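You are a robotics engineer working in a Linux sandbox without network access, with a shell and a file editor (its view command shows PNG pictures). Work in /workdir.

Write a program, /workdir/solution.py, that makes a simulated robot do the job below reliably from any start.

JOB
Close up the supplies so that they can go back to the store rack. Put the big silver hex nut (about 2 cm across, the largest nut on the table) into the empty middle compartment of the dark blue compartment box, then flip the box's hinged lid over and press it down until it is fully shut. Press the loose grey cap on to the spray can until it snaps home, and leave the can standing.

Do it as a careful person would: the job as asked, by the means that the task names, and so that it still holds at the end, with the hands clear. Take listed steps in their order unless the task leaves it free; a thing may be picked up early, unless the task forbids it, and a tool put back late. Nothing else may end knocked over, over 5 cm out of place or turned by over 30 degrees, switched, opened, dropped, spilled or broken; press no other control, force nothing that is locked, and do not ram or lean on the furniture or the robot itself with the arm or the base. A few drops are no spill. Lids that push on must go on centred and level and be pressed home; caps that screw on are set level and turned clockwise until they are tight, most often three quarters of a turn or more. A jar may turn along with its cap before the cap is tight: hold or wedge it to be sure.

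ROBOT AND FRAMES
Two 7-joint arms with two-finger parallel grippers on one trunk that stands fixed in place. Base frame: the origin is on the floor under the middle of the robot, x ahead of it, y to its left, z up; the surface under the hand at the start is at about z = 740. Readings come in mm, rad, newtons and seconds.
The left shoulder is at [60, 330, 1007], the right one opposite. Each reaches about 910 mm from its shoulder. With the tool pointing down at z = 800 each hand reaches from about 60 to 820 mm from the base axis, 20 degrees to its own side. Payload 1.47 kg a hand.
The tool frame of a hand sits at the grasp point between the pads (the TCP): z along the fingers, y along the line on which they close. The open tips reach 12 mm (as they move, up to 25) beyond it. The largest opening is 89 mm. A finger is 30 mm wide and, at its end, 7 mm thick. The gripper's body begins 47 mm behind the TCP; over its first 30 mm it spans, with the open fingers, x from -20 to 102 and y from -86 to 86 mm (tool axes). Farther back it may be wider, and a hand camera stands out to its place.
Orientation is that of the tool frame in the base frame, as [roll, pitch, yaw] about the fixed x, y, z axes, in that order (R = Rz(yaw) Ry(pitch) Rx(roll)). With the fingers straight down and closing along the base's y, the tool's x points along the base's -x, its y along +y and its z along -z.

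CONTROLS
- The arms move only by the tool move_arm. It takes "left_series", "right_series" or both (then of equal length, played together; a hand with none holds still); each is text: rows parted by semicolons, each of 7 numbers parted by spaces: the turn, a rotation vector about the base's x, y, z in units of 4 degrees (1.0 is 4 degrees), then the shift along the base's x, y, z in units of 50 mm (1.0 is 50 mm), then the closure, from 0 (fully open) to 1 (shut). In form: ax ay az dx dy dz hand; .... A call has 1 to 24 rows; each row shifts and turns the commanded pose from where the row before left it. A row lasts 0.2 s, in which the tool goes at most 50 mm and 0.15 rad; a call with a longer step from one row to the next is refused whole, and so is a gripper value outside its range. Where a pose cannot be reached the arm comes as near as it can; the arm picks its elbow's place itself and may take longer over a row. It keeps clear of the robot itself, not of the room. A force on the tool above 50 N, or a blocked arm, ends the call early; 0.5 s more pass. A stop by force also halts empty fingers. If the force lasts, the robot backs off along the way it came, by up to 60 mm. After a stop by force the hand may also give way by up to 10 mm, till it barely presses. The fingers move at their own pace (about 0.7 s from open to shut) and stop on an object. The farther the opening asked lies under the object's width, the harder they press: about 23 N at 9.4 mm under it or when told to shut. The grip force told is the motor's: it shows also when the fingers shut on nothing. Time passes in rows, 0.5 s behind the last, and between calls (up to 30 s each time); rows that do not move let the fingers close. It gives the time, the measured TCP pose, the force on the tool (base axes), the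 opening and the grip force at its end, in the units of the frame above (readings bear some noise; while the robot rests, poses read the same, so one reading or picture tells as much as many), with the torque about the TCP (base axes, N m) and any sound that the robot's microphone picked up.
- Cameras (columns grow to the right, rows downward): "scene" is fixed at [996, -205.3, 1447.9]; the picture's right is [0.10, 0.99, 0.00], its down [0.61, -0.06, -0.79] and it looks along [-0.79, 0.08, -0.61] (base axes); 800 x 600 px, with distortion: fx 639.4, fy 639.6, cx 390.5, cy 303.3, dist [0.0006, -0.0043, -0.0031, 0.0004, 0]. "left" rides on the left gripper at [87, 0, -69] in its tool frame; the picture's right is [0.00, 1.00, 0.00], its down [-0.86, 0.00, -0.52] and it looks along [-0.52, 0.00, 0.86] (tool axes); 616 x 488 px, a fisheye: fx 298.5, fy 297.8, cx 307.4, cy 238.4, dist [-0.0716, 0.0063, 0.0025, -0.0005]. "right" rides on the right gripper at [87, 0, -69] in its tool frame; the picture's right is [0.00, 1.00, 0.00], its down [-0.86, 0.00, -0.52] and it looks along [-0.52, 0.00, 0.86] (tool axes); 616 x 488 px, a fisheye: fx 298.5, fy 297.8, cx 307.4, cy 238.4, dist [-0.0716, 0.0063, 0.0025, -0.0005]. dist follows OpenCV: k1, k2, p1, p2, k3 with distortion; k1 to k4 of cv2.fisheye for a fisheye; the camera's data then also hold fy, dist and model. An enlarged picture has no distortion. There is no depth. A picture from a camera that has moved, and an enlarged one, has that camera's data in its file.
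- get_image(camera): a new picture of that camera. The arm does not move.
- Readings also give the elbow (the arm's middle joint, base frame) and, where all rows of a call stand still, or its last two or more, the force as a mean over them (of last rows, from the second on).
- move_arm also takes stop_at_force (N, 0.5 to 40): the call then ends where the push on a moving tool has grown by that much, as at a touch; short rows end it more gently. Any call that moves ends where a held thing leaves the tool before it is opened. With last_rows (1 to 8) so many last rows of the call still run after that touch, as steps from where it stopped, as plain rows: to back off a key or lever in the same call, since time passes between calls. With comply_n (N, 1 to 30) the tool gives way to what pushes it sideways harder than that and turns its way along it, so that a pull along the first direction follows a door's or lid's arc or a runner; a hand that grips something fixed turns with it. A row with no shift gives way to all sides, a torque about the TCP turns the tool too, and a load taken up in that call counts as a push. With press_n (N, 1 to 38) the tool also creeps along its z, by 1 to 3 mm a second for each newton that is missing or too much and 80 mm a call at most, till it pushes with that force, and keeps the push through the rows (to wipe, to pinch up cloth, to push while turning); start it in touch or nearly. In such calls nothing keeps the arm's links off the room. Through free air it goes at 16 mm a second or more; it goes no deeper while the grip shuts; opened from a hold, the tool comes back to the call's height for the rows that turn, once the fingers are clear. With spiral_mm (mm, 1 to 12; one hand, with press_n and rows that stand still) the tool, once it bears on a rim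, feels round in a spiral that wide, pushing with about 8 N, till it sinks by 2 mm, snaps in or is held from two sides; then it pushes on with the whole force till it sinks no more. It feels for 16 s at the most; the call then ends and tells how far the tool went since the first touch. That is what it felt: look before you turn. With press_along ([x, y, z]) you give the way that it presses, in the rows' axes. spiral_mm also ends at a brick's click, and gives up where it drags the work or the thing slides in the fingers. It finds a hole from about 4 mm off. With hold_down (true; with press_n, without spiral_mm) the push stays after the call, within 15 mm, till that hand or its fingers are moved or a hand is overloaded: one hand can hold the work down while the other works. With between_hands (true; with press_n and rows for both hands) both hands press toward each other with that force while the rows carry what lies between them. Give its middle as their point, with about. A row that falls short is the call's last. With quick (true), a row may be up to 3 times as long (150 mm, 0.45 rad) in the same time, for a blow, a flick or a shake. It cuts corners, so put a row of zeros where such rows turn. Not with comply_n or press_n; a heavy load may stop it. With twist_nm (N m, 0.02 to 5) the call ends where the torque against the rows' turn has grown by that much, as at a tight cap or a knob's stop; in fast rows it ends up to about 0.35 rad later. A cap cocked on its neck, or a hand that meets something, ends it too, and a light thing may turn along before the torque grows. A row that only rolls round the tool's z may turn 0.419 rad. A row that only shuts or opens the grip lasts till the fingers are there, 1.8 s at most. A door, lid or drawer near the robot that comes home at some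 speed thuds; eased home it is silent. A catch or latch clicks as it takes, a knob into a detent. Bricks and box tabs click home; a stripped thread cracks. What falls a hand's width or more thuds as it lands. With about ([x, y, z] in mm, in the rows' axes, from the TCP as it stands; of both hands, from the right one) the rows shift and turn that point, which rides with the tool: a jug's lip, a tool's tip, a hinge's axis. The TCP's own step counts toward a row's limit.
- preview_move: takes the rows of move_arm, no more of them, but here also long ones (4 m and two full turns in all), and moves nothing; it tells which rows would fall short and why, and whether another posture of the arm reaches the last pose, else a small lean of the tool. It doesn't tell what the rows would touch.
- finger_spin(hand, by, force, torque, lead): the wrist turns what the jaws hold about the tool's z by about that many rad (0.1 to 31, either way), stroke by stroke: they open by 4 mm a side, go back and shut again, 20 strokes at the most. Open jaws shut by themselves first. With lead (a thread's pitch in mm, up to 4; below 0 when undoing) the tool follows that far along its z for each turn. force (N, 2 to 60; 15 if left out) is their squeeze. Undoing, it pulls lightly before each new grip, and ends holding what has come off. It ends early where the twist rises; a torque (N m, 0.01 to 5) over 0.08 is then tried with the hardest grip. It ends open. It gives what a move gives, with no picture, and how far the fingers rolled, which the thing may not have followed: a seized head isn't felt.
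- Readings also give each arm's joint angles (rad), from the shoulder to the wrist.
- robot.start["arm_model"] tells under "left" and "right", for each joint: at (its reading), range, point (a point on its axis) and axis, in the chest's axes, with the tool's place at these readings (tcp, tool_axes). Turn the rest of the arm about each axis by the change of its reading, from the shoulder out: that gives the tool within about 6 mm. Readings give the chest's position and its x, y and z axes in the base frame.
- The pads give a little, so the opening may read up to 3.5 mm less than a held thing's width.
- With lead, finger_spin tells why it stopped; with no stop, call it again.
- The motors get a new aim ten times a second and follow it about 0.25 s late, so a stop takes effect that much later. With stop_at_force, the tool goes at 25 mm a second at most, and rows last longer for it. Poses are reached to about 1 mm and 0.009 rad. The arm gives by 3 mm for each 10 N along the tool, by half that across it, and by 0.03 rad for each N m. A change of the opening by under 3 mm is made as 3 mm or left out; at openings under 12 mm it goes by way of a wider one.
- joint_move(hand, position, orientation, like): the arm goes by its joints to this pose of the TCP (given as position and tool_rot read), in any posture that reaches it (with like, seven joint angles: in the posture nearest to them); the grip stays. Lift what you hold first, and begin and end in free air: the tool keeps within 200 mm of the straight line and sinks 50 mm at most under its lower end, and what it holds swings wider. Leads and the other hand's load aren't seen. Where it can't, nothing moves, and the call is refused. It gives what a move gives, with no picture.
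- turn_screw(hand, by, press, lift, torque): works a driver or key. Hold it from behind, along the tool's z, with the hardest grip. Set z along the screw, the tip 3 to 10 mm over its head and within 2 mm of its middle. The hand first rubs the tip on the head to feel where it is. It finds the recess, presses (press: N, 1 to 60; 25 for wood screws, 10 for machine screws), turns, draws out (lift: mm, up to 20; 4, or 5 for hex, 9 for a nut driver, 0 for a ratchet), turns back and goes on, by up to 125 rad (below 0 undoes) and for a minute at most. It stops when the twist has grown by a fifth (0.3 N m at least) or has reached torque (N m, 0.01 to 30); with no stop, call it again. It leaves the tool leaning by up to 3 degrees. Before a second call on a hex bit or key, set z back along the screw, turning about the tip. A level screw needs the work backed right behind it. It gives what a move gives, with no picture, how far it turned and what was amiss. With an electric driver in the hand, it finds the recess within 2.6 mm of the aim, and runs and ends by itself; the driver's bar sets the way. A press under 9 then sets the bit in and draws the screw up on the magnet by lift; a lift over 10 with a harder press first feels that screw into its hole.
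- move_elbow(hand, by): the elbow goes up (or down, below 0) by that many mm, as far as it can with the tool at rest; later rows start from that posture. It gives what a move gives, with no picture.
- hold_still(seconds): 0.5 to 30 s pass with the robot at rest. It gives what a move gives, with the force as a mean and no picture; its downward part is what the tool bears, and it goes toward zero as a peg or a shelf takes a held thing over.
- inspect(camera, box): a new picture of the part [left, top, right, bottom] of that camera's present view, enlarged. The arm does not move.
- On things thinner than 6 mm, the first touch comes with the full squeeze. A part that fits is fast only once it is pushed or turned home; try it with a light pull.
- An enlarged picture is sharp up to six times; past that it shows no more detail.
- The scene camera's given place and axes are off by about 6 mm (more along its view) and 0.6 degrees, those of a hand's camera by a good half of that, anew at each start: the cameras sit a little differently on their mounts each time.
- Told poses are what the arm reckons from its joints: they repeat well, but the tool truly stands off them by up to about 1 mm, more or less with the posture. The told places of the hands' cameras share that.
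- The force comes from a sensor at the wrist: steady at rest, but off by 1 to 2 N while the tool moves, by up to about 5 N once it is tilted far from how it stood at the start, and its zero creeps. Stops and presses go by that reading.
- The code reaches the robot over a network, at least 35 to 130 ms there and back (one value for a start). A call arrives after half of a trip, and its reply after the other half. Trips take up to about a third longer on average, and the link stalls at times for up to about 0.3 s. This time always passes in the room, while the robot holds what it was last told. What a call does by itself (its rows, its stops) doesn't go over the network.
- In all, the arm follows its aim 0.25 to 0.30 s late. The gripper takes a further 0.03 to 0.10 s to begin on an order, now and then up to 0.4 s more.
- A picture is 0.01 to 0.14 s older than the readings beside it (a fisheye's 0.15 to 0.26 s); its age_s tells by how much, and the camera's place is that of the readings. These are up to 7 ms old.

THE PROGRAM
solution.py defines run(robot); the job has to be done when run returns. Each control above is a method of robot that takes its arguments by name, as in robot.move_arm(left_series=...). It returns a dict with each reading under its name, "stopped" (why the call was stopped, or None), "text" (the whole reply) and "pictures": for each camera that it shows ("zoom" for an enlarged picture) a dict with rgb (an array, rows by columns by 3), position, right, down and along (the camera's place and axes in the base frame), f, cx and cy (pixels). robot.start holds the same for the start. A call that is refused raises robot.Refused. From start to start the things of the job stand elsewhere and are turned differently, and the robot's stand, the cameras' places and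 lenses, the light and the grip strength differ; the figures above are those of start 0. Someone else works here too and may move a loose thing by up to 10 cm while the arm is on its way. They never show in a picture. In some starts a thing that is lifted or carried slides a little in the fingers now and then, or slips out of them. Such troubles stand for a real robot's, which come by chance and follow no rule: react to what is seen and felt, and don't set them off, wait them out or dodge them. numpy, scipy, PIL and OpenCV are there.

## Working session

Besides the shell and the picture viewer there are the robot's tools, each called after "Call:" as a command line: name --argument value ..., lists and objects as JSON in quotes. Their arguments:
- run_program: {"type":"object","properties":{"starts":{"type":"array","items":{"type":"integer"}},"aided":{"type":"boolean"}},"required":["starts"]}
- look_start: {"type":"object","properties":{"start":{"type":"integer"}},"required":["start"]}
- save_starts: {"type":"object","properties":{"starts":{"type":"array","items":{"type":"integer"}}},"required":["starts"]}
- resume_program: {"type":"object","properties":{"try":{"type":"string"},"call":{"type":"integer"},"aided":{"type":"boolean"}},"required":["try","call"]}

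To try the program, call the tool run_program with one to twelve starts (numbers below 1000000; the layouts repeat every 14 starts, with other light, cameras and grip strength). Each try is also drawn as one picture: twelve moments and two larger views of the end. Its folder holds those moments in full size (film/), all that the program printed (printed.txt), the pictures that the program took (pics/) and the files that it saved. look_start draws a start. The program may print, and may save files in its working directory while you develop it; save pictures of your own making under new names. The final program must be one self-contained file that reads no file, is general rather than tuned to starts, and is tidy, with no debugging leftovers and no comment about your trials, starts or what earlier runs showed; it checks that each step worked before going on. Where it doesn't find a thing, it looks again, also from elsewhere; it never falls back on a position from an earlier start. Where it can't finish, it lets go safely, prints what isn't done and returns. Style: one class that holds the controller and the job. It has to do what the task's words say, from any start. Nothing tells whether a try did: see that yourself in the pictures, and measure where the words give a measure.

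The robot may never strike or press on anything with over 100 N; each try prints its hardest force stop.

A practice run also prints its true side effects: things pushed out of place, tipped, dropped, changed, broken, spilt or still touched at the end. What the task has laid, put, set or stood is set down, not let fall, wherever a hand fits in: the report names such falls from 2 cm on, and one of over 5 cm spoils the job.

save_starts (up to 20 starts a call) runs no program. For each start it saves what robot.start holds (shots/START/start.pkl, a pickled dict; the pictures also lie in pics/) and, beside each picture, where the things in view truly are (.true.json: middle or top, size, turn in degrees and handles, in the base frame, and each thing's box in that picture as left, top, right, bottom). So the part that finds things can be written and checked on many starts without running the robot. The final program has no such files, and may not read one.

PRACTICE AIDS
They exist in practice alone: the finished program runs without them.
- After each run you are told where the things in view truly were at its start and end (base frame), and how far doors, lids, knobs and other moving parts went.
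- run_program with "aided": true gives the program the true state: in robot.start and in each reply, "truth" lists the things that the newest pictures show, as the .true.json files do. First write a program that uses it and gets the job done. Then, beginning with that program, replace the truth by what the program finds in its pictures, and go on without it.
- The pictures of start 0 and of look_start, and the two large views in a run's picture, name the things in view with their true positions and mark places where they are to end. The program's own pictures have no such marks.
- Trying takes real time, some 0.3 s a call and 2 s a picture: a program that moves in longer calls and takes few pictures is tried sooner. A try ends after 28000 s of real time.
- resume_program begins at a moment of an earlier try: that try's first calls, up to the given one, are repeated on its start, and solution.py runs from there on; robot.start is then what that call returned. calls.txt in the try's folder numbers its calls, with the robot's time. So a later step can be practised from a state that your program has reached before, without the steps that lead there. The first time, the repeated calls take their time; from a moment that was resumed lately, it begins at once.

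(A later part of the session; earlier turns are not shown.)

View /workdir/v/h.png

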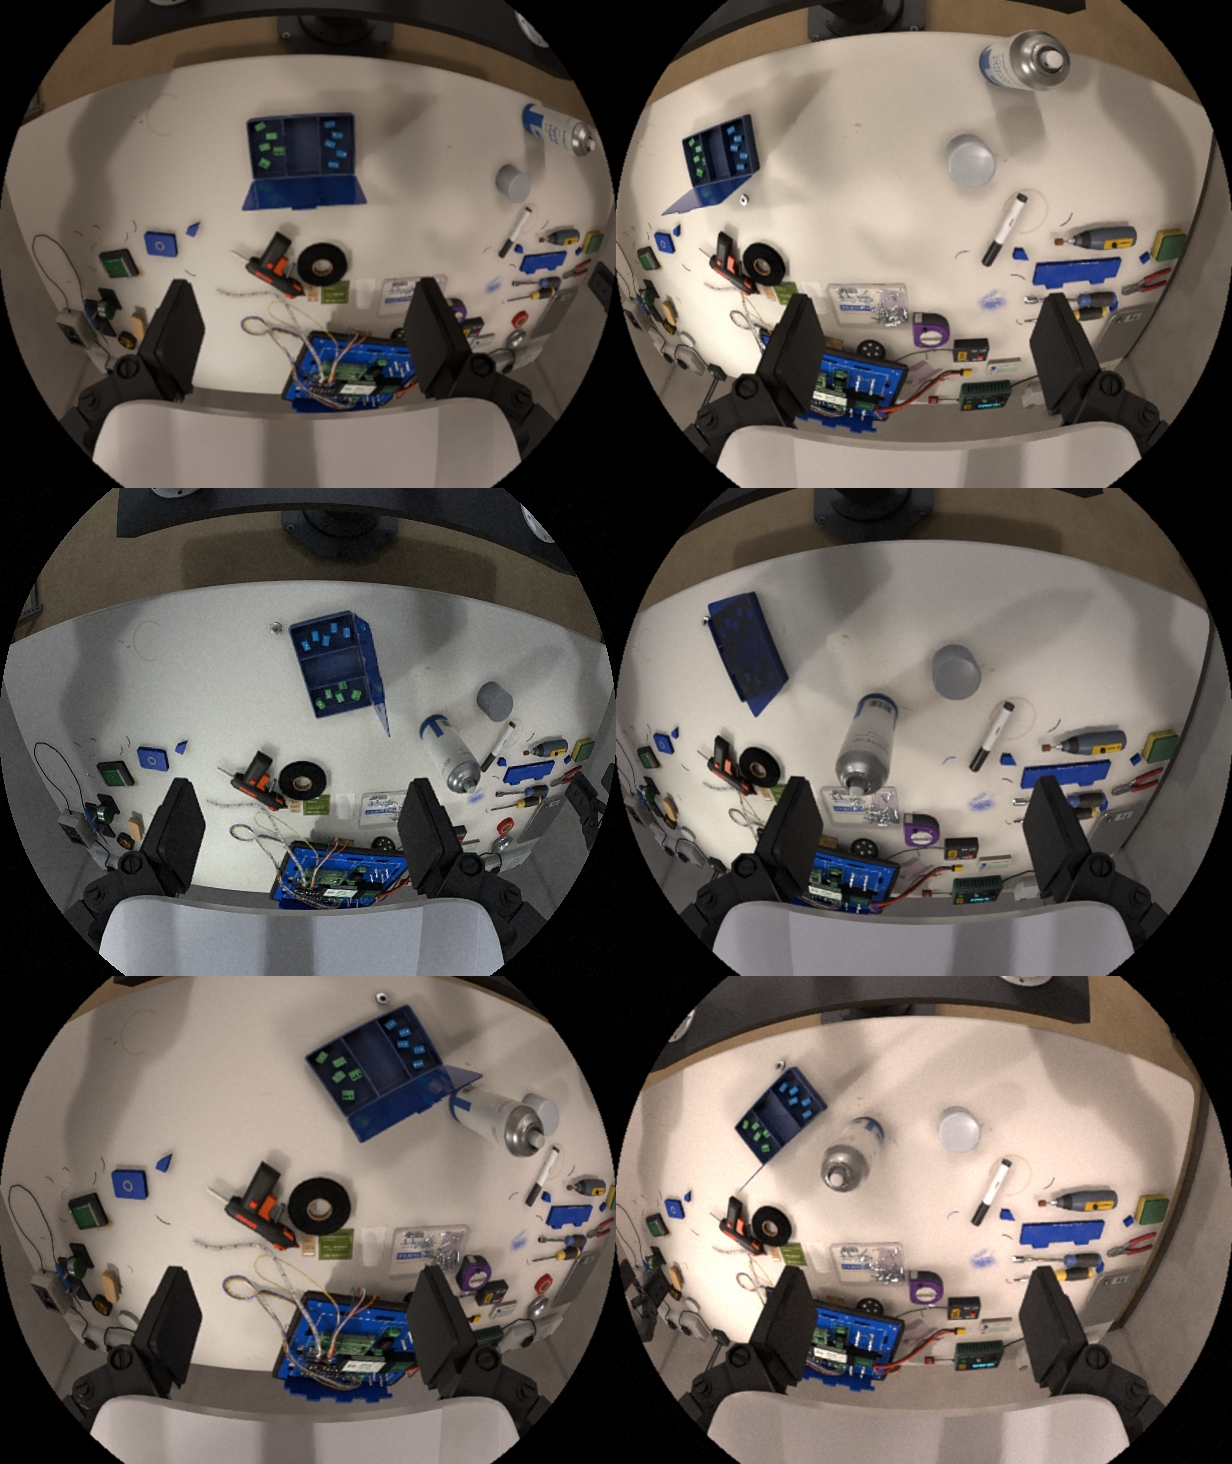

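```bash
cd /workdir && cat > solution.py <<'EOF'
import numpy as np, time
from scipy.spatial.transform import Rotation as Rot
def down(yaw):
    c,s=np.cos(yaw),np.sin(yaw)
    return np.array([[c,s,0],[s,-c,0],[0,0,-1.]])
class J:
    def __init__(s,r):
        s.r=r; s.st=r.start; s.cl={'left':0,'right':0}
    def pose(s,h): return np.array(s.st[h+'_position']),Rot.from_euler('xyz',s.st[h+'_tool_rot']).as_matrix()
    def go(s,h,p=None,rv=(0,0,0),cl=None,**k):
        p0,R0=s.pose(h)
        p=p0 if p is None else np.array(p,float)
        rv=np.array(rv,float)
        if cl is not None: s.cl[h]=cl
        n=int(max(1,np.ceil(np.linalg.norm(p-p0)/40),np.ceil(np.linalg.norm(rv)/.14)))
        row=' '.join('%.5f'%v for v in [*(np.degrees(rv)/4/n),*((p-p0)/50/n),s.cl[h]])
        s.st=s.r.move_arm(**{h+'_series':';'.join([row]*n)},**k)
        print('GO',h,p,rv,list(s.st.keys()),list(s.st['pictures']));print(s.st['text'])
    def img(s,c):
        r=s.r.get_image(camera=c); print('IMG',list(r.keys()),r['text'][:200]); return r
    def zoom(s,c,b):
        r=s.r.inspect(camera=c,box=b); print('ZOOM',r['text'][:300],{k:(v if k!='rgb' else v.shape) for k,v in r['pictures']['zoom'].items()}); return r
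def run(robot):
    j=J(robot)
    j.zoom('left',[100,170,160,230])
    j.zoom('left',[300,100,420,200])
    j.zoom('right',[210,90,400,230])
    j.go('right',cl=1)
    j.img('right')
    j.zoom('right',[220,200,400,380])
    j.go('right',cl=0.7)
    j.img('right')
    j.go('right',cl=0.5)
    j.go('right',cl=0.3)
    j.go('right',cl=0)
    j.zoom('right',[100,240,520,420])
    r=robot.preview_move(right_series='0 0 20 0 0 0 0;0 0 20 0 0 0 0;0 0 20 0 0 0 0;0 0 20 0 0 0 0'); print(r)
    r=robot.preview_move(right_series='0 0 -20 0 0 0 0;0 0 -20 0 0 0 0;0 0 -20 0 0 0 0;0 0 -20 0 0 0 0'); print(r)
    j.go('left',[340,325,1000])
    j.img('left')
    j.zoom('left',[200,50,420,260])
    j.go('left',[450,280,1000],rv=(0,0,np.pi/2))
    j.img('left')
    j.go('left',[430,290,880])
    j.img('left')
    j.img('scene')
    j.img('right')
    j.zoom('right',[480,120,616,300])
    j.go('right',[420,-127,950])
    j.img('right')
    j.img('scene')
    j.zoom('scene',[0,0,400,480])
EOF
```

```text
(no output)
```

Call:
run_program --starts '[4]' --aided true

```text
start 4: the program ran to its end; ended at 14 s after 28 calls; force stops 0; side effects: none; picture: runs/002_start4/film.png
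truly, at the start (base frame, mm): nut middle [486.0, -93.0, 744.0], turned 117.0 degrees; parts organiser top [392.0, -127.0, 743.0], turned 93.0 degrees; organiser lid middle [442.0, -124.0, 818.0], turned to 91.8 degrees (shut 0.0, open 92.0); spray can middle [291.0, 325.0, 829.0], turned 44.0 degrees; lid middle [430.0, 280.0, 766.0], turned -90.0 degrees; terminal block middle [358.0, -86.0, 750.0], turned 103.0 degrees; terminal block middle [389.0, -84.0, 750.0], turned 72.0 degrees; terminal block middle [376.0, -173.0, 750.0], turned 91.0 degrees; parts organiser middle [392.0, -127.0, 753.0], turned 93.0 degrees; terminal block middle [375.0, -73.0, 750.0], turned 86.0 degrees; terminal block middle [401.0, -163.0, 748.0], turned 92.0 degrees; terminal block middle [393.0, -184.0, 750.0], turned 103.0 degrees; terminal block middle [360.0, -190.0, 750.0], turned 118.0 degrees; terminal block middle [405.0, -66.0, 750.0], turned 81.0 degrees; terminal block middle [423.0, -77.0, 750.0], turned 84.0 degrees; terminal block middle [421.0, -186.0, 748.0], turned 64.0 degrees
truly, at the end (base frame, mm): nut middle [486.0, -93.0, 744.0], turned 117.0 degrees; parts organiser top [392.0, -127.0, 743.0], turned 93.0 degrees; organiser lid middle [442.0, -124.0, 818.0], turned to 91.8 degrees (shut 0.0, open 92.0); spray can middle [291.0, 325.0, 829.0], turned 44.0 degrees; lid middle [430.0, 280.0, 766.0], turned -90.0 degrees; marker pen middle [550.0, 345.0, 749.0], turned -20.0 degrees; parts organiser middle [392.0, -127.0, 753.0], turned 93.0 degrees; terminal block middle [401.0, -163.0, 748.0], turned 92.0 degrees; terminal block middle [423.0, -77.0, 750.0], turned 84.0 degrees; terminal block middle [389.0, -84.0, 750.0], turned 72.0 degrees; terminal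 block middle [393.0, -184.0, 750.0], turned 103.0 degrees; terminal block middle [405.0, -66.0, 750.0], turned 81.0 degrees; terminal block middle [376.0, -173.0, 750.0], turned 91.0 degrees; terminal block middle [421.0, -186.0, 748.0], turned 64.0 degrees; terminal block middle [375.0, -73.0, 750.0], turned 86.0 degrees; terminal block middle [358.0, -86.0, 750.0], turned 103.0 degrees
truly, parts that move: organiser lid turns from 0 (shut) to 92 (open) degrees: 91.8 at the start, 91.8 to 91.8 on the way, 91.8 at the end; sanding drum turns from 0 (shut) to 360 (open) degrees: 0 at the start, 0 to 0 on the way, 0 at the end; rotary tool switch slides from 0 (shut) to 8 (open) mm: 0 at the start, 0 to 0 on the way, 0 at the end; tape lock slides from 0 (shut) to 6 (open) mm: 0 at the start, 0 to 0 on the way, 0 at the end
t_finger_gap: 88.8
right_finger_force: 0.1
right_joint angles: [1.0, -0.361, -0.326, 1.925, -0.113, 1.56, -2.445]
right_elbow: [43.0, -387.3, 1298.9]
left joints allow a turn about the tool's z of: [2.443, -4.363]
chest position: [-0.1, -0.0, 1007.0]
chest axes: [[1.0, 0.0, 0.0], [0.0, 1.0, 0.0], [0.0, 0.0, 1.0]]
IMG ['stopped', 'text', 'taken', 'truth', 'pictures'] taken
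IMG ['stopped', 'text', 'taken', 'truth', 'pictures'] taken
IMG ['stopped', 'text', 'taken', 'truth', 'pictures'] taken
ZOOM 0.48 times; it has an f, cx and cy of its own {'position': array([ 283.9, -124.5, 1194.5]), 'right': array([0.0013, 1.    , 0.0025]), 'down': array([ 0.8555, -0.0024,  0.5179]), 'along': array([ 0.5179,  0.0015, -0.8555]), 'f': 143.6, 'cx': 307.8, 'cy': 307.8, 'age_s': 0.166, 'rgb': (616, 616, 3)}
GO right [ 420. -127.  950.] [0. 0. 0.] ['stopped', 'text', 'time', 'left_position', 'left_tool_rot', 'left_wrist_force', 'left_wrist_torque', 'left_finger_gap', 'left_finger_force', 'left_joint angles', 'left_elbow', 'right_position', 'right_tool_rot', 'right_wrist_force', 'right_wrist_torque', 'right_finger_gap', 'right_finger_force', 'right_joint angles', 'right_elbow', "right joints allow a turn about the tool's z of", 'chest position', 'chest axes', 'truth', 'pictures'] []
time: 13.8
left_position: [429.3, 290.3, 880.2]
left_tool_rot: [3.14, 0.003, -1.571]
left_wrist_force: [0.2, 0.0, -0.1]
left_wrist_torque: [-0.01, 0.03, 0.01]
left_finger_gap: 88.8
left_finger_force: 0.1
left_joint angles: [1.211, -0.421, -1.079, 2.503, -0.478, 0.908, -1.089]
left_elbow: [69.0, 437.0, 1285.0]
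right_position: [419.8, -127.8, 950.1]
right_tool_rot: [-3.142, -0.001, 3.14]
right_wrist_force: [-0.2, 0.2, -0.1]
right_wrist_torque: [-0.02, -0.05, 0.01]
right_finger_gap: 88.8
right_finger_force: 0.2
right_joint angles: [0.955, -0.183, -0.422, 2.271, -0.086, 1.044, -2.559]
right_elbow: [74.1, -348.2, 1304.0]
right joints allow a turn about the tool's z of: [5.585, -0.524]
chest position: [-0.1, -0.0, 1007.0]
chest axes: [[1.0, 0.0, 0.0], [0.0, 1.0, 0.0], [0.0, 0.0, 1.0]]
IMG ['stopped', 'text', 'taken', 'truth', 'pictures'] taken
IMG ['stopped', 'text', 'taken', 'truth', 'pictures'] taken
ZOOM 1.25 times; it has an f, cx and cy of its own {'position': array([ 804.7,  492.7, 1447.5]), 'right': array([-0.5915,  0.8063,  0.    ]), 'down': array([ 0.5026,  0.3688, -0.7819]), 'along': array([-0.6304, -0.4625, -0.6234]), 'f': 1020.9, 'cx': 517.4, 'cy': 378.8, 'age_s': 0.081, 'rgb': (602, 800, 3)}
```

```bash
cd /workdir/runs/002_start4 && ls . pics && cat calls.txt | cut -c1-150 && grep -E "^ZOOM|^\{|right_finger_gap|right_finger_force" printed.txt | cut -c1-900
```

```text
.:
calls.txt
film
film.png
pics
printed.txt
solution.py

pics:
000_left.json
000_left.png
000_right.json
000_right.png
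000_scene.json
000_scene.png
001_zoom.json
001_zoom.png
002_zoom.json
002_zoom.png
003_zoom.json
003_zoom.png
005_right.json
005_right.png
006_zoom.json
006_zoom.png
008_right.json
008_right.png
013_zoom.json
013_zoom.png
017_left.json
017_left.png
018_zoom.json
018_zoom.png
020_left.json
020_left.png
023_left.json
023_left.png
024_scene.json
024_scene.png
025_right.json
025_right.png
026_zoom.json
026_zoom.png
028_right.json
028_right.png
029_scene.json
029_scene.png
030_zoom.json
030_zoom.png
1 0.1 s inspect
2 0.1 s inspect
3 0.2 s inspect
4 1.6 s move_arm
5 1.6 s get_image
6 1.7 s inspect
7 2.7 s move_arm
8 2.8 s get_image
9 3.7 s move_arm
10 4.7 s move_arm
11 5.9 s move_arm
12 5.9 s inspect
13 6.0 s preview_move
14 6.0 s preview_move
15 7.4 s move_arm
16 7.5 s get_image
17 7.5 s inspect
18 10.5 s move_arm
19 10.6 s get_image
20 12.0 s move_arm
21 12.0 s get_image
22 12.1 s get_image
23 12.2 s get_image
24 12.2 s inspect
25 13.8 s move_arm
26 13.9 s get_image
27 13.9 s get_image
28 14.0 s inspect
ZOOM 5.81 times; it has an f, cx and cy of its own {'position': array([ 320. ,  220.4, 1152.3]), 'right': array([3.e-04, 1.e+00, 3.e-03]), 'down': array([ 0.8545, -0.0019,  0.5195]), 'along': array([ 0.5195,  0.0024, -0.8545]), 'f': 1734.9, 'cx': 1569.6, 'cy': 594.6, 'age_s': 0.221, 'rgb': (616, 616, 3)}
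ZOOM 4.37 times; it has an f, cx and cy of its own {'position': array([ 320. ,  220.4, 1152.3]), 'right': array([2.e-04, 1.e+00, 3.e-03]), 'down': array([ 0.8545, -0.0018,  0.5195]), 'along': array([ 0.5195,  0.0024, -0.8545]), 'f': 1304.6, 'cx': 35.4, 'cy': 749.9, 'age_s': 0.215, 'rgb': (616, 616, 3)}
ZOOM 2.76 times; it has an f, cx and cy of its own {'position': array([ 283.9, -124.5, 1194.5]), 'right': array([0.0013, 1.    , 0.0023]), 'down': array([ 0.8555, -0.0024,  0.5178]), 'along': array([ 0.5178,  0.0013, -0.8555]), 'f': 824.8, 'cx': 316.3, 'cy': 561.3, 'age_s': 0.189, 'rgb': (616, 616, 3)}
GO right [ 370.8 -125.8 1125. ] [0. 0. 0.] ['stopped', 'text', 'time', 'left_position', 'left_tool_rot', 'left_wrist_force', 'left_mean force', 'left_wrist_torque', 'left_finger_gap', 'left_finger_force', 'left_joint angles', 'left_elbow', 'right_position', 'right_tool_rot', 'right_wrist_force', 'right_mean force', 'right_wrist_torque', 'right_finger_gap', 'right_finger_force', 'right_joint angles', 'right_elbow', "right joints allow a turn about the tool's z of", 'chest position', 'chest axes', 'truth', 'pictures'] []
right_finger_gap: 0.0
right_finger_force: 22.6
ZOOM 2.96 times; it has an f, cx and cy of its own {'position': array([ 284. , -124.6, 1194.5]), 'right': array([0.0013, 1.    , 0.0023]), 'down': array([ 0.8555, -0.0024,  0.5179]), 'along': array([ 0.5179,  0.0013, -0.8555]), 'f': 885.0, 'cx': 298.2, 'cy': 124.1, 'age_s': 0.172, 'rgb': (616, 616, 3)}
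GO right [ 370.8 -125.6 1125.2] [0. 0. 0.] ['stopped', 'text', 'time', 'left_position', 'left_tool_rot', 'left_wrist_force', 'left_mean force', 'left_wrist_torque', 'left_finger_gap', 'left_finger_force', 'left_joint angles', 'left_elbow', 'right_position', 'right_tool_rot', 'right_wrist_force', 'right_mean force', 'right_wrist_torque', 'right_finger_gap', 'right_finger_force', 'right_joint angles', 'right_elbow', "right joints allow a turn about the tool's z of", 'chest position', 'chest axes', 'truth', 'pictures'] []
right_finger_gap: 26.8
right_finger_force: 0.1
GO right [ 370.8 -125.6 1125.2] [0. 0. 0.] ['stopped', 'text', 'time', 'left_position', 'left_tool_rot', 'left_wrist_force', 'left_mean force', 'left_wrist_torque', 'left_finger_gap', 'left_finger_force', 'left_joint angles', 'left_elbow', 'right_position', 'right_tool_rot', 'right_wrist_force', 'right_mean force', 'right_wrist_torque', 'right_finger_gap', 'right_finger_force', 'right_joint angles', 'right_elbow', "right joints allow a turn about the tool's z of", 'chest position', 'chest axes', 'truth', 'pictures'] []
right_finger_gap: 44.9
right_finger_force: 0.1
GO right [ 370.8 -125.7 1125.2] [0. 0. 0.] ['stopped', 'text', 'time', 'left_position', 'left_tool_rot', 'left_wrist_force', 'left_mean force', 'left_wrist_torque', 'left_finger_gap', 'left_finger_force', 'left_joint angles', 'left_elbow', 'right_position', 'right_tool_rot', 'right_wrist_force', 'right_mean force', 'right_wrist_torque', 'right_finger_gap', 'right_finger_force', 'right_joint angles', 'right_elbow', "right joints allow a turn about the tool's z of", 'chest position', 'chest axes', 'truth', 'pictures'] []
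right_finger_gap: 62.0
right_finger_force: 0.1
GO right [ 370.8 -125.6 1125.2] [0. 0. 0.] ['stopped', 'text', 'time', 'left_position', 'left_tool_rot', 'left_wrist_force', 'left_mean force', 'left_wrist_torque', 'left_finger_gap', 'left_finger_force', 'left_joint angles', 'left_elbow', 'right_position', 'right_tool_rot', 'right_wrist_force', 'right_mean force', 'right_wrist_torque', 'right_finger_gap', 'right_finger_force', 'right_joint angles', 'right_elbow', "right joints allow a turn about the tool's z of", 'chest position', 'chest axes', 'truth', 'pictures'] []
right_finger_gap: 88.8
right_finger_force: 0.1
ZOOM 0.89 times; it has an f, cx and cy of its own {'position': array([ 284. , -124.5, 1194.5]), 'right': array([0.0013, 1.    , 0.0023]), 'down': array([ 0.8555, -0.0023,  0.5179]), 'along': array([ 0.5179,  0.0013, -0.8555]), 'f': 265.6, 'cx': 300.9, 'cy': 172.3, 'age_s': 0.185, 'rgb': (616, 616, 3)}
{'stopped': None, 'text': 'right hand would fall short: row 2, 3, 4 (row 2: joint 1, 7 at its end (1 is at the shoulder); short by 2.0 mm and 1.012 rad; another posture of the arm reaches the last pose)', 'right hand would fall short': 'row 2, 3, 4 (row 2: joint 1, 7 at its end (1 is at the shoulder); short by 2.0 mm and 1.012 rad; another posture of the arm reaches the last pose)', 'truth': [{'name': 'nut', 'centre': [486.0, -93.0, 744.0], 'size': [19.0, 16.0, 8.0], 'yaw': 117.0, 'tilt': 0, 'foot_top_z': [740.0, 748.0]}, {'name': 'parts organiser', 'top': [392.0, -127.0, 743.0], 'size': [44.0, 88.0], 'yaw': 93.0}, {'name': 'organiser lid', 'centre': [442.0, -124.0, 818.0], 'handles': [[444.0, -124.0, 870.0]], 'moves': 'turns', 'axis': [-0.06, 1.0, 0.0], 'pivot': [441.0, -124.0, 768.0], 'now': 91.8, 'shut_open': [0.0, 92.0]}, {'name': 'spray can', 'centre': [291.0,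 325.0, 829.0], 'size':
{'stopped': None, 'text': 'every row is in reach', 'every row is in reach': '', 'truth': [{'name': 'nut', 'centre': [486.0, -93.0, 744.0], 'size': [19.0, 16.0, 8.0], 'yaw': 117.0, 'tilt': 0, 'foot_top_z': [740.0, 748.0]}, {'name': 'parts organiser', 'top': [392.0, -127.0, 743.0], 'size': [44.0, 88.0], 'yaw': 93.0}, {'name': 'organiser lid', 'centre': [442.0, -124.0, 818.0], 'handles': [[444.0, -124.0, 870.0]], 'moves': 'turns', 'axis': [-0.06, 1.0, 0.0], 'pivot': [441.0, -124.0, 768.0], 'now': 91.8, 'shut_open': [0.0, 92.0]}, {'name': 'spray can', 'centre': [291.0, 325.0, 829.0], 'size': [66.0, 66.0, 179.0], 'yaw': 44.0, 'tilt': 0, 'foot_top_z': [740.0, 919.0]}, {'name': 'lid', 'centre': [430.0, 280.0, 766.0], 'size': [66.0, 66.0, 51.0], 'yaw': -90.0, 'tilt': 0, 'foot_top_z': [740.0, 791.0]}, {'name': 'terminal block', 'centre': [358.0, -86.0, 750.0], 'size': [15.0, 9.0, 12.0], 'yaw': 10
GO left [ 340.  325. 1000.] [0. 0. 0.] ['stopped', 'text', 'time', 'left_position', 'left_tool_rot', 'left_wrist_force', 'left_wrist_torque', 'left_finger_gap', 'left_finger_force', 'left_joint angles', 'left_elbow', 'right_position', 'right_tool_rot', 'right_wrist_force', 'right_wrist_torque', 'right_finger_gap', 'right_finger_force', 'right_joint angles', 'right_elbow', "left joints allow a turn about the tool's z of", 'chest position', 'chest axes', 'truth', 'pictures'] []
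right_finger_gap: 88.8
right_finger_force: 0.1
ZOOM 2.15 times; it has an f, cx and cy of its own {'position': array([ 252.7,  325.5, 1069. ]), 'right': array([-3.0e-04,  1.0e+00,  2.3e-03]), 'down': array([ 0.8542, -0.0009,  0.52  ]), 'along': array([ 0.52  ,  0.002 , -0.8542]), 'f': 641.5, 'cx': 299.4, 'cy': 548.4, 'age_s': 0.21, 'rgb': (616, 616, 3)}
GO left [ 450.  280. 1000.] [0.         0.         1.57079633] ['stopped', 'text', 'time', 'left_position', 'left_tool_rot', 'left_wrist_force', 'left_wrist_torque', 'left_finger_gap', 'left_finger_force', 'left_joint angles', 'left_elbow', 'right_position', 'right_tool_rot', 'right_wrist_force', 'right_wrist_torque', 'right_finger_gap', 'right_finger_force', 'right_joint angles', 'right_elbow', "left joints allow a turn about the tool's z of", 'chest position', 'chest axes', 'truth', 'pictures'] []
right_finger_gap: 88.8
right_finger_force: 0.1
GO left [430. 290. 880.] [0. 0. 0.] ['stopped', 'text', 'time', 'left_position', 'left_tool_rot', 'left_wrist_force', 'left_wrist_torque', 'left_finger_gap', 'left_finger_force', 'left_joint angles', 'left_elbow', 'right_position', 'right_tool_rot', 'right_wrist_force', 'right_wrist_torque', 'right_finger_gap', 'right_finger_force', 'right_joint angles', 'right_elbow', "left joints allow a turn about the tool's z of", 'chest position', 'chest axes', 'truth', 'pictures'] []
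right_finger_gap: 88.8
right_finger_force: 0.1
ZOOM 0.48 times; it has an f, cx and cy of its own {'position': array([ 283.9, -124.5, 1194.5]), 'right': array([0.0013, 1.    , 0.0025]), 'down': array([ 0.8555, -0.0024,  0.5179]), 'along': array([ 0.5179,  0.0015, -0.8555]), 'f': 143.6, 'cx': 307.8, 'cy': 307.8, 'age_s': 0.166, 'rgb': (616, 616, 3)}
GO right [ 420. -127.  950.] [0. 0. 0.] ['stopped', 'text', 'time', 'left_position', 'left_tool_rot', 'left_wrist_force', 'left_wrist_torque', 'left_finger_gap', 'left_finger_force', 'left_joint angles', 'left_elbow', 'right_position', 'right_tool_rot', 'right_wrist_force', 'right_wrist_torque', 'right_finger_gap', 'right_finger_force', 'right_joint angles', 'right_elbow', "right joints allow a turn about the tool's z of", 'chest position', 'chest axes', 'truth', 'pictures'] []
right_finger_gap: 88.8
right_finger_force: 0.2
ZOOM 1.25 times; it has an f, cx and cy of its own {'position': array([ 804.7,  492.7, 1447.5]), 'right': array([-0.5915,  0.8063,  0.    ]), 'down': array([ 0.5026,  0.3688, -0.7819]), 'along': array([-0.6304, -0.4625, -0.6234]), 'f': 1020.9, 'cx': 517.4, 'cy': 378.8, 'age_s': 0.081, 'rgb': (602, 800, 3)}
```

```bash
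cd /workdir && cat > mont.py <<'EOF'
import sys,cv2,numpy as np,os
def mont(ims,cols,w,out,labels=None):
    h=max(int(i.shape[0]*w/i.shape[1]) for i in ims)
    rows=(len(ims)+cols-1)//cols
    M=np.zeros((rows*h,cols*w,3),np.uint8)
    for k,i in enumerate(ims):
        if i.ndim==2: i=np.dstack([i]*3)
        i=cv2.resize(i,(w,int(i.shape[0]*w/i.shape[1])),interpolation=cv2.INTER_AREA if w<i.shape[1] else cv2.INTER_CUBIC)
        if labels: cv2.putText(i,str(labels[k]),(4,14),0,.45,(0,255,0),1)
        M[k//cols*h:k//cols*h+i.shape[0],k%cols*w:k%cols*w+w]=i
    cv2.imwrite(out,M)
if __name__=='__main__':
    cols,w=int(sys.argv[1]),int(sys.argv[2])
    mont([cv2.imread(f) for f in sys.argv[3:]],cols,w,'/workdir/v/m.png',[f.replace('runs/','').replace('/pics','')[-28:-4] for f in sys.argv[3:]])
EOF
cd runs/002_start4/pics; python3 /workdir/mont.py 3 616 001_zoom.png 002_zoom.png 003_zoom.png 006_zoom.png 013_zoom.png 018_zoom.png 023_left.png 028_right.png 030_zoom.png
```

```text
(no output)
```

View /workdir/v/m.png

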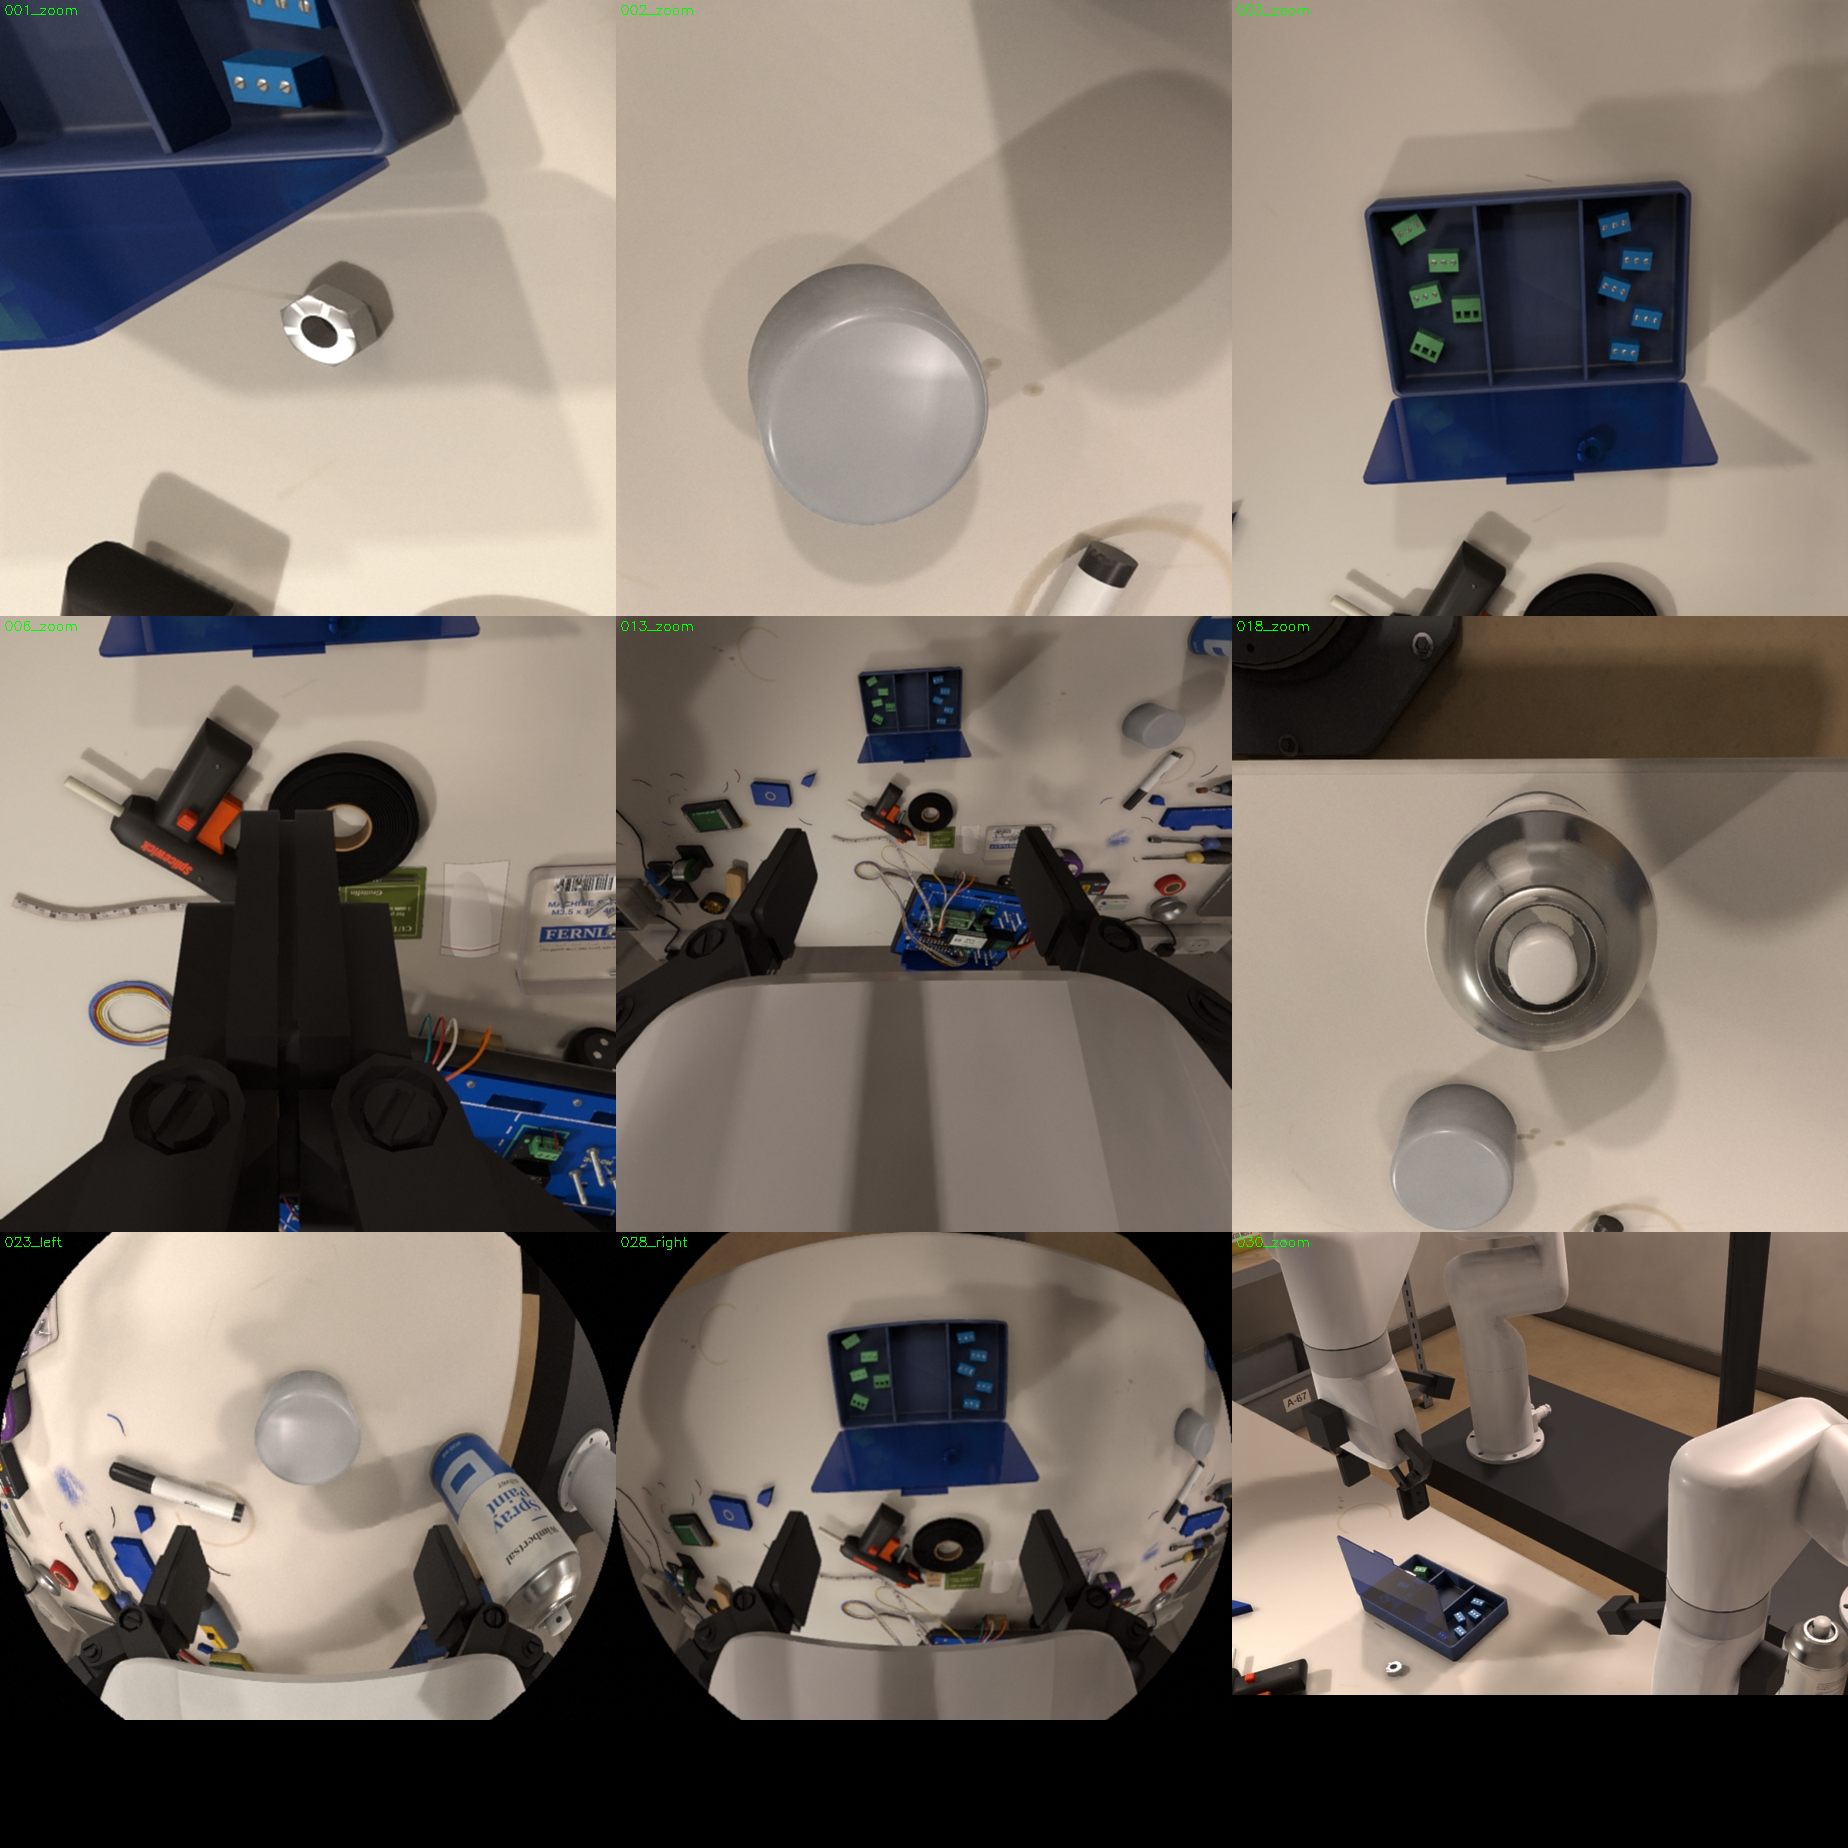

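```bash
cd /workdir && cat > xlib.py <<'EOF'
import numpy as np, time, cv2, json, pickle
from scipy.spatial.transform import Rotation as Rot
def down(yaw):
    c,s=np.cos(yaw),np.sin(yaw)
    return np.array([[c,s,0],[s,-c,0],[0,0,-1.]])
def project(c,P):
    d=np.asarray(P,float)-c['position']
    x,y,z=d@np.array(c['right']),d@np.array(c['down']),d@np.array(c['along'])
    k=c.get('dist')
    if c.get('model')=='fisheye':
        r=np.hypot(x,y)+1e-9;t=np.arctan2(r,z);t2=t*t
        s=t*(1+t2*(k[0]+t2*(k[1]+t2*(k[2]+t2*k[3]))))/r
        u,v=x*s,y*s
    else:
        u,v=x/z,y/z
        if k is not None:
            r2=u*u+v*v;g=1+r2*(k[0]+r2*(k[1]+r2*k[4]))
            u,v=u*g+2*k[2]*u*v+k[3]*(r2+2*u*u),v*g+k[2]*(r2+2*v*v)+2*k[3]*u*v
    return np.stack([c['cx']+c['f']*u,c['cy']+c.get('fy',c['f'])*v],-1)
def load(f):
    c=json.load(open(f+'.json')); c={k:(np.array(v) if isinstance(v,list) else v) for k,v in c.items()}
    c['rgb']=cv2.imread(f+'.png')[...,::-1].copy(); return c
def rect(c,o,a,b,ra,rb,s,grid=10):
    A,B=np.meshgrid(np.arange(ra[0],ra[1],1/s),np.arange(rb[0],rb[1],1/s))
    uv=project(c,np.array(o)+A[...,None]*np.array(a)+B[...,None]*np.array(b)).astype(np.float32)
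    im=cv2.remap(c['rgb'],uv[...,0],uv[...,1],cv2.INTER_CUBIC)[...,::-1].copy()
    im=(255*(im/255.)**.6).astype(np.uint8)
    if grid:
        ov=im.copy()
        for v in range(int(np.ceil(ra[0]/grid))*grid,int(ra[1]),grid):
            cv2.line(ov,(int((v-ra[0])*s),0),(int((v-ra[0])*s),9999),(0,0,255) if v%(5*grid)==0 else (0,255,0),1)
        for v in range(int(np.ceil(rb[0]/grid))*grid,int(rb[1]),grid):
            cv2.line(ov,(0,int((v-rb[0])*s)),(9999,int((v-rb[0])*s)),(0,0,255) if v%(5*grid)==0 else (0,255,0),1)
        im=cv2.addWeighted(im,.7,ov,.3,0)
        for v in range(int(np.ceil(ra[0]/grid/5))*grid*5,int(ra[1]),grid*5): cv2.putText(im,str(v),(int((v-ra[0])*s),30),0,.4,(0,255,255))
        for v in range(int(np.ceil(rb[0]/grid/5))*grid*5,int(rb[1]),grid*5): cv2.putText(im,str(v),(0,int((v-rb[0])*s)),0,.4,(0,255,255))
    return im
class J:
    def __init__(s,r):
        s.r=r; s.st=r.start; s.cl={'left':0,'right':0}; s.log=[]
    def pose(s,h): return np.array(s.st[h+'_position']),Rot.from_euler('xyz',s.st[h+'_tool_rot']).as_matrix()
    def go(s,h,p=None,rv=(0,0,0),cl=None,R=None,step=40,n=1,**k):
        p0,R0=s.pose(h)
        p=p0 if p is None else np.array(p,float)
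        rv=np.array(rv,float) if R is None else Rot.from_matrix(R@R0.T).as_rotvec()
        if cl is not None: s.cl[h]=cl
        n=int(max(n,np.ceil(np.linalg.norm(p-p0)/step),np.ceil(np.linalg.norm(rv)/.14)))
        row=' '.join('%.5f'%v for v in [*(np.degrees(rv)/4/n),*((p-p0)/50/n),s.cl[h]])
        while n>0:
            s.st=s.r.move_arm(**{h+'_series':';'.join([row]*min(n,24))},**k); n-=24
        print('GO',h,p.round(1),k,'|',' | '.join(l for l in s.st['text'].split('\n') if not l.startswith(('chest','left' if h=='right' else 'right',h+'_elbow',h+' joints'))).replace(h+'_',''))
    def img(s,c,tag=''):
        r=s.r.get_image(camera=c); s.truth=r.get('truth'); p=r['pictures'][c]; s.keep(p,c,tag); return p
    def keep(s,p,c,tag):
        s.log.append(dict(p,cam=c,tag=tag,left=s.pose('left'),rightp=s.pose('right'),truth=getattr(s,'truth',None)))
    def zoom(s,c,P,rad,tag=''):
        cam=s.img(c,tag)
        uv=project(cam,P); w=cam['f']*rad/np.linalg.norm(np.array(P)-cam['position'])
        H,W=cam['rgb'].shape[:2]
        r=s.r.inspect(camera=c,box=[int(max(0,uv[0]-w)),int(max(0,uv[1]-w)),int(min(W,uv[0]+w)),int(min(H,uv[1]+w))]); s.keep(r['pictures']['zoom'],c,tag+'z'); return r['pictures']['zoom']
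    def save(s): pickle.dump(s.log,open('log.pkl','wb'))
EOF
cat xlib.py - > solution.py <<'EOF'
def run(robot):
    j=J(robot)
    sc=robot.start['pictures']['scene']
    j.go('right',[300,-450,1150])
    c=sc['position']+sc['along']*750
    # side view: tool z = picture down, tool x = picture right
    j.go('left',c+[0,0,50],rv=(0,0,np.pi/2))
    z=sc['down'];x=-sc['right'];R=np.stack([x,np.cross(z,x),z],1)
    j.go('left',c+z*60,R=R)
    j.zoom('scene',c,125,'side_open')
    j.go('left',cl=.75)
    j.zoom('scene',c+z*50,50,'side_c')
    j.go('left',R=R@Rot.from_rotvec([0,0,-np.pi/2]).as_matrix())
    j.zoom('scene',c+z*40,65,'front_c')
    j.go('left',cl=0)
    j.zoom('scene',c,125,'front_open')
    j.go('left',[400,150,1100],R=down(-np.pi/2))
    can=np.array([313,182,890.])
    j.go('left',[313,30,980])
    j.go('left',[313,60,900],R=down(-np.pi/2)@Rot.from_rotvec([0,-.8,0]).as_matrix())
    j.zoom('left',can,50,'can')
    j.zoom('left',can-[0,0,60],100,'can')
    j.zoom('left',[430,280,766],50,'cap')
    j.save()
EOF
```

```text
(no output)
```

Call:
run_program --starts '[1]' --aided true

```text
start 1: the program ran to its end; ended at 22 s after 23 calls; force stops 0; side effects: none; picture: runs/003_start1/film.png
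truly, at the start (base frame, mm): nut middle [491.0, -86.0, 744.0], turned -124.0 degrees; parts organiser top [307.0, -351.0, 743.0], turned -60.0 degrees; organiser lid middle [264.0, -376.0, 818.0], turned to 90.8 degrees (shut 0.0, open 92.0); spray can middle [313.0, 182.0, 829.0], turned -50.0 degrees; terminal block middle [305.0, -285.0, 750.0], turned -25.0 degrees; terminal block middle [319.0, -300.0, 748.0], turned -81.0 degrees; terminal block middle [276.0, -297.0, 750.0], turned -47.0 degrees; terminal block middle [271.0, -323.0, 750.0], turned -57.0 degrees; terminal block middle [249.0, -315.0, 750.0], turned -76.0 degrees; parts organiser middle [307.0, -351.0, 753.0], turned -60.0 degrees; terminal block middle [356.0, -371.0, 750.0], turned -42.0 degrees; terminal block middle [327.0, -390.0, 750.0], turned -79.0 degrees; terminal block middle [358.0, -393.0, 748.0], turned -64.0 degrees; terminal block middle [300.0, -404.0, 750.0], turned -56.0 degrees; terminal block middle [326.0, -412.0, 750.0], turned -70.0 degrees
truly, at the end (base frame, mm): nut middle [491.0, -86.0, 744.0], turned -124.0 degrees; parts organiser top [307.0, -351.0, 743.0], turned -60.0 degrees; organiser lid middle [264.0, -376.0, 818.0], turned to 90.8 degrees (shut 0.0, open 92.0); spray can middle [313.0, 182.0, 829.0], turned -50.0 degrees; lid middle [430.0, 280.0, 766.0], turned -90.0 degrees; terminal block middle [305.0, -285.0, 750.0], turned -25.0 degrees; hook-and-loop roll middle [624.0, -90.0, 747.0], turned -90.0 degrees; terminal block middle [276.0, -297.0, 750.0], turned -47.0 degrees; terminal block middle [319.0, -300.0, 748.0], turned -81.0 degrees; marker pen middle [550.0, 345.0, 749.0], turned -20.0 degrees; terminal block middle [300.0, -404.0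, 750.0], turned -56.0 degrees; machine screw middle [678.0, 135.0, 744.0], turned -78.0 degrees; terminal block middle [326.0, -412.0, 750.0], turned -70.0 degrees; terminal block middle [327.0, -390.0, 750.0], turned -79.0 degrees; machine screw middle [685.0, 107.0, 744.0], turned 138.0 degrees; terminal block middle [249.0, -315.0, 750.0], turned -76.0 degrees
truly, parts that move: organiser lid turns from 0 (shut) to 92 (open) degrees: 90.8 at the start, 90.8 to 90.8 on the way, 90.8 at the end; glue gun trigger slides from 0 (shut) to 8 (open) mm: -0 at the start, -0 to -0 on the way, -0 at the end
rist_torque: [0.03, 0.0, -0.01] | finger_gap: 89.0 | finger_force: 0.0 | joint angles: [0.923, -1.025, -0.597, 2.019, -0.553, 1.997, -2.805]
GO left [ 410.7  -12.5 1064.8] {} | time: 5.8 | position: [409.8, -12.5, 1064.2] | tool_rot: [3.14, 0.0, -1.572] | wrist_force: [0.0, 0.1, 0.4] | wrist_torque: [-0.01, 0.0, 0.01] | finger_gap: 89.0 | finger_force: 0.1 | joint angles: [0.614, 0.037, 0.164, 1.719, -0.005, 1.388, -0.792]
GO left [449.  -11.5 968.6] {} | time: 7.5 | position: [449.6, -11.2, 969.4] | tool_rot: [-2.449, -0.003, -1.539] | wrist_force: [0.1, -0.9, 0.6] | wrist_torque: [0.11, 0.06, 0.08] | finger_gap: 89.0 | finger_force: 0.0 | joint angles: [0.592, -0.068, 0.269, 2.281, -0.906, 0.658, -0.01]
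GO left [449.6 -11.2 969.4] {} | time: 9.1 | position: [449.5, -11.1, 969.2] | tool_rot: [-2.449, -0.003, -1.541] | wrist_force: [0.4, -0.6, 0.5] | mean force: [0.38, -0.7, 0.46] | wrist_torque: [0.06, 0.1, 0.06] | finger_gap: 22.7 | finger_force: 0.2 | joint angles: [0.592, -0.068, 0.269, 2.283, -0.906, 0.656, -0.012]
GO left [449.5 -11.1 969.2] {} | time: 12.4 | position: [449.6, -10.8, 969.6] | tool_rot: [3.142, -0.689, 0.023] | wrist_force: [0.2, -0.6, 0.5] | wrist_torque: [0.08, 0.08, 0.07] | finger_gap: 22.7 | finger_force: 0.0 | joint angles: [0.541, -0.07, 0.316, 2.283, -0.892, 0.651, 1.539]
GO left [449.6 -10.8 969.6] {} | time: 13.9 | position: [449.4, -10.9, 969.2] | tool_rot: [-3.14, -0.688, 0.019] | wrist_force: [0.6, -0.7, 0.3] | mean force: [0.34, -0.8, 0.45] | wrist_torque: [0.09, 0.1, 0.08] | finger_gap: 88.3 | finger_force: 0.1 | joint angles: [0.541, -0.07, 0.316, 2.283, -0.894, 0.653, 1.538]
GO left [ 400.  150. 1100.] {} | time: 17.5 | position: [399.2, 149.6, 1100.2] | tool_rot: [-3.14, -0.007, -1.567] | wrist_force: [0.1, -0.1, 0.0] | wrist_torque: [0.02, 0.01, -0.01] | finger_gap: 88.3 | finger_force: 0.2 | joint angles: [0.897, -0.339, -0.335, 1.979, -0.105, 1.478, -0.977]
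GO left [313.  30. 980.] {} | time: 19.3 | position: [313.7, 30.2, 980.1] | tool_rot: [3.142, -0.002, -1.571] | wrist_force: [0.3, 0.1, 0.1] | wrist_torque: [-0.02, 0.04, -0.01] | finger_gap: 88.3 | finger_force: 0.0 | joint angles: [0.997, -0.267, -0.117, 2.278, -0.033, 1.127, -0.674]
GO left [313.  60. 900.] {} | time: 21.2 | position: [313.8, 59.8, 900.2] | tool_rot: [-3.136, 0.796, -1.566] | wrist_force: [0.9, 0.0, -0.1] | wrist_torque: [0.01, 0.1, 0.1] | finger_gap: 89.0 | finger_force: 0.1 | joint angles: [1.11, 0.304, -0.058, 1.925, -0.349, 1.63, -0.408]
```

```bash
cd /workdir && cat > t.py <<'EOF'
from xlib import *
from mont import mont
L=pickle.load(open('runs/003_start1/log.pkl','rb'))
D={}
for l in L: D.setdefault(l['tag'],[]).append(l)
ims=[]
l=D['side_openz'][0];p,R=l['left'];ims.append(rect(l,p,R[:,0],R[:,2],(-110,130),(-200,40),3))
l=D['front_openz'][0];p,R=l['left'];ims.append(rect(l,p,R[:,1],R[:,2],(-120,120),(-200,40),3))
l=D['side_cz'][0];p,R=l['left'];ims.append(rect(l,p,R[:,0],R[:,2],(-60,60),(-80,40),6))
l=D['front_cz'][0];p,R=l['left'];ims.append(rect(l,p,R[:,1],R[:,2],(-70,70),(-100,40),5.143))
mont(ims,2,720,'v/m.png')
for l in L:
    if l['cam']=='left':
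        p,R=l['left'];print(R.T@(l['position']-p),R.T@l['along'])
mont([D['canz'][0]['rgb'][...,::-1],D['canz'][1]['rgb'][...,::-1]],2,616,'v/m2.png')
EOF
python3 t.py
```

```text
[ 87.02724105  -0.75745065 -69.01989266] [-5.17887409e-01  1.47269839e-05  8.55485921e-01]
[ 86.81170743  -0.85893482 -69.37095707] [-5.17318423e-01 -8.27647587e-05  8.55762959e-01]
[ 86.74141564  -0.75901562 -69.29971651] [-5.17175175e-01 -1.81981474e-04  8.55903088e-01]
[ 86.67145939  -0.75909562 -69.22825941] [-5.17175510e-01 -8.19822717e-05  8.55902871e-01]
[ 86.67145939  -0.75909562 -69.22825941] [-5.17034098e-01 -8.15110287e-05  8.55901370e-01]
[ 86.67145939  -0.75909562 -69.22825941] [-5.16962641e-01 -8.11197852e-05  8.55971326e-01]
```

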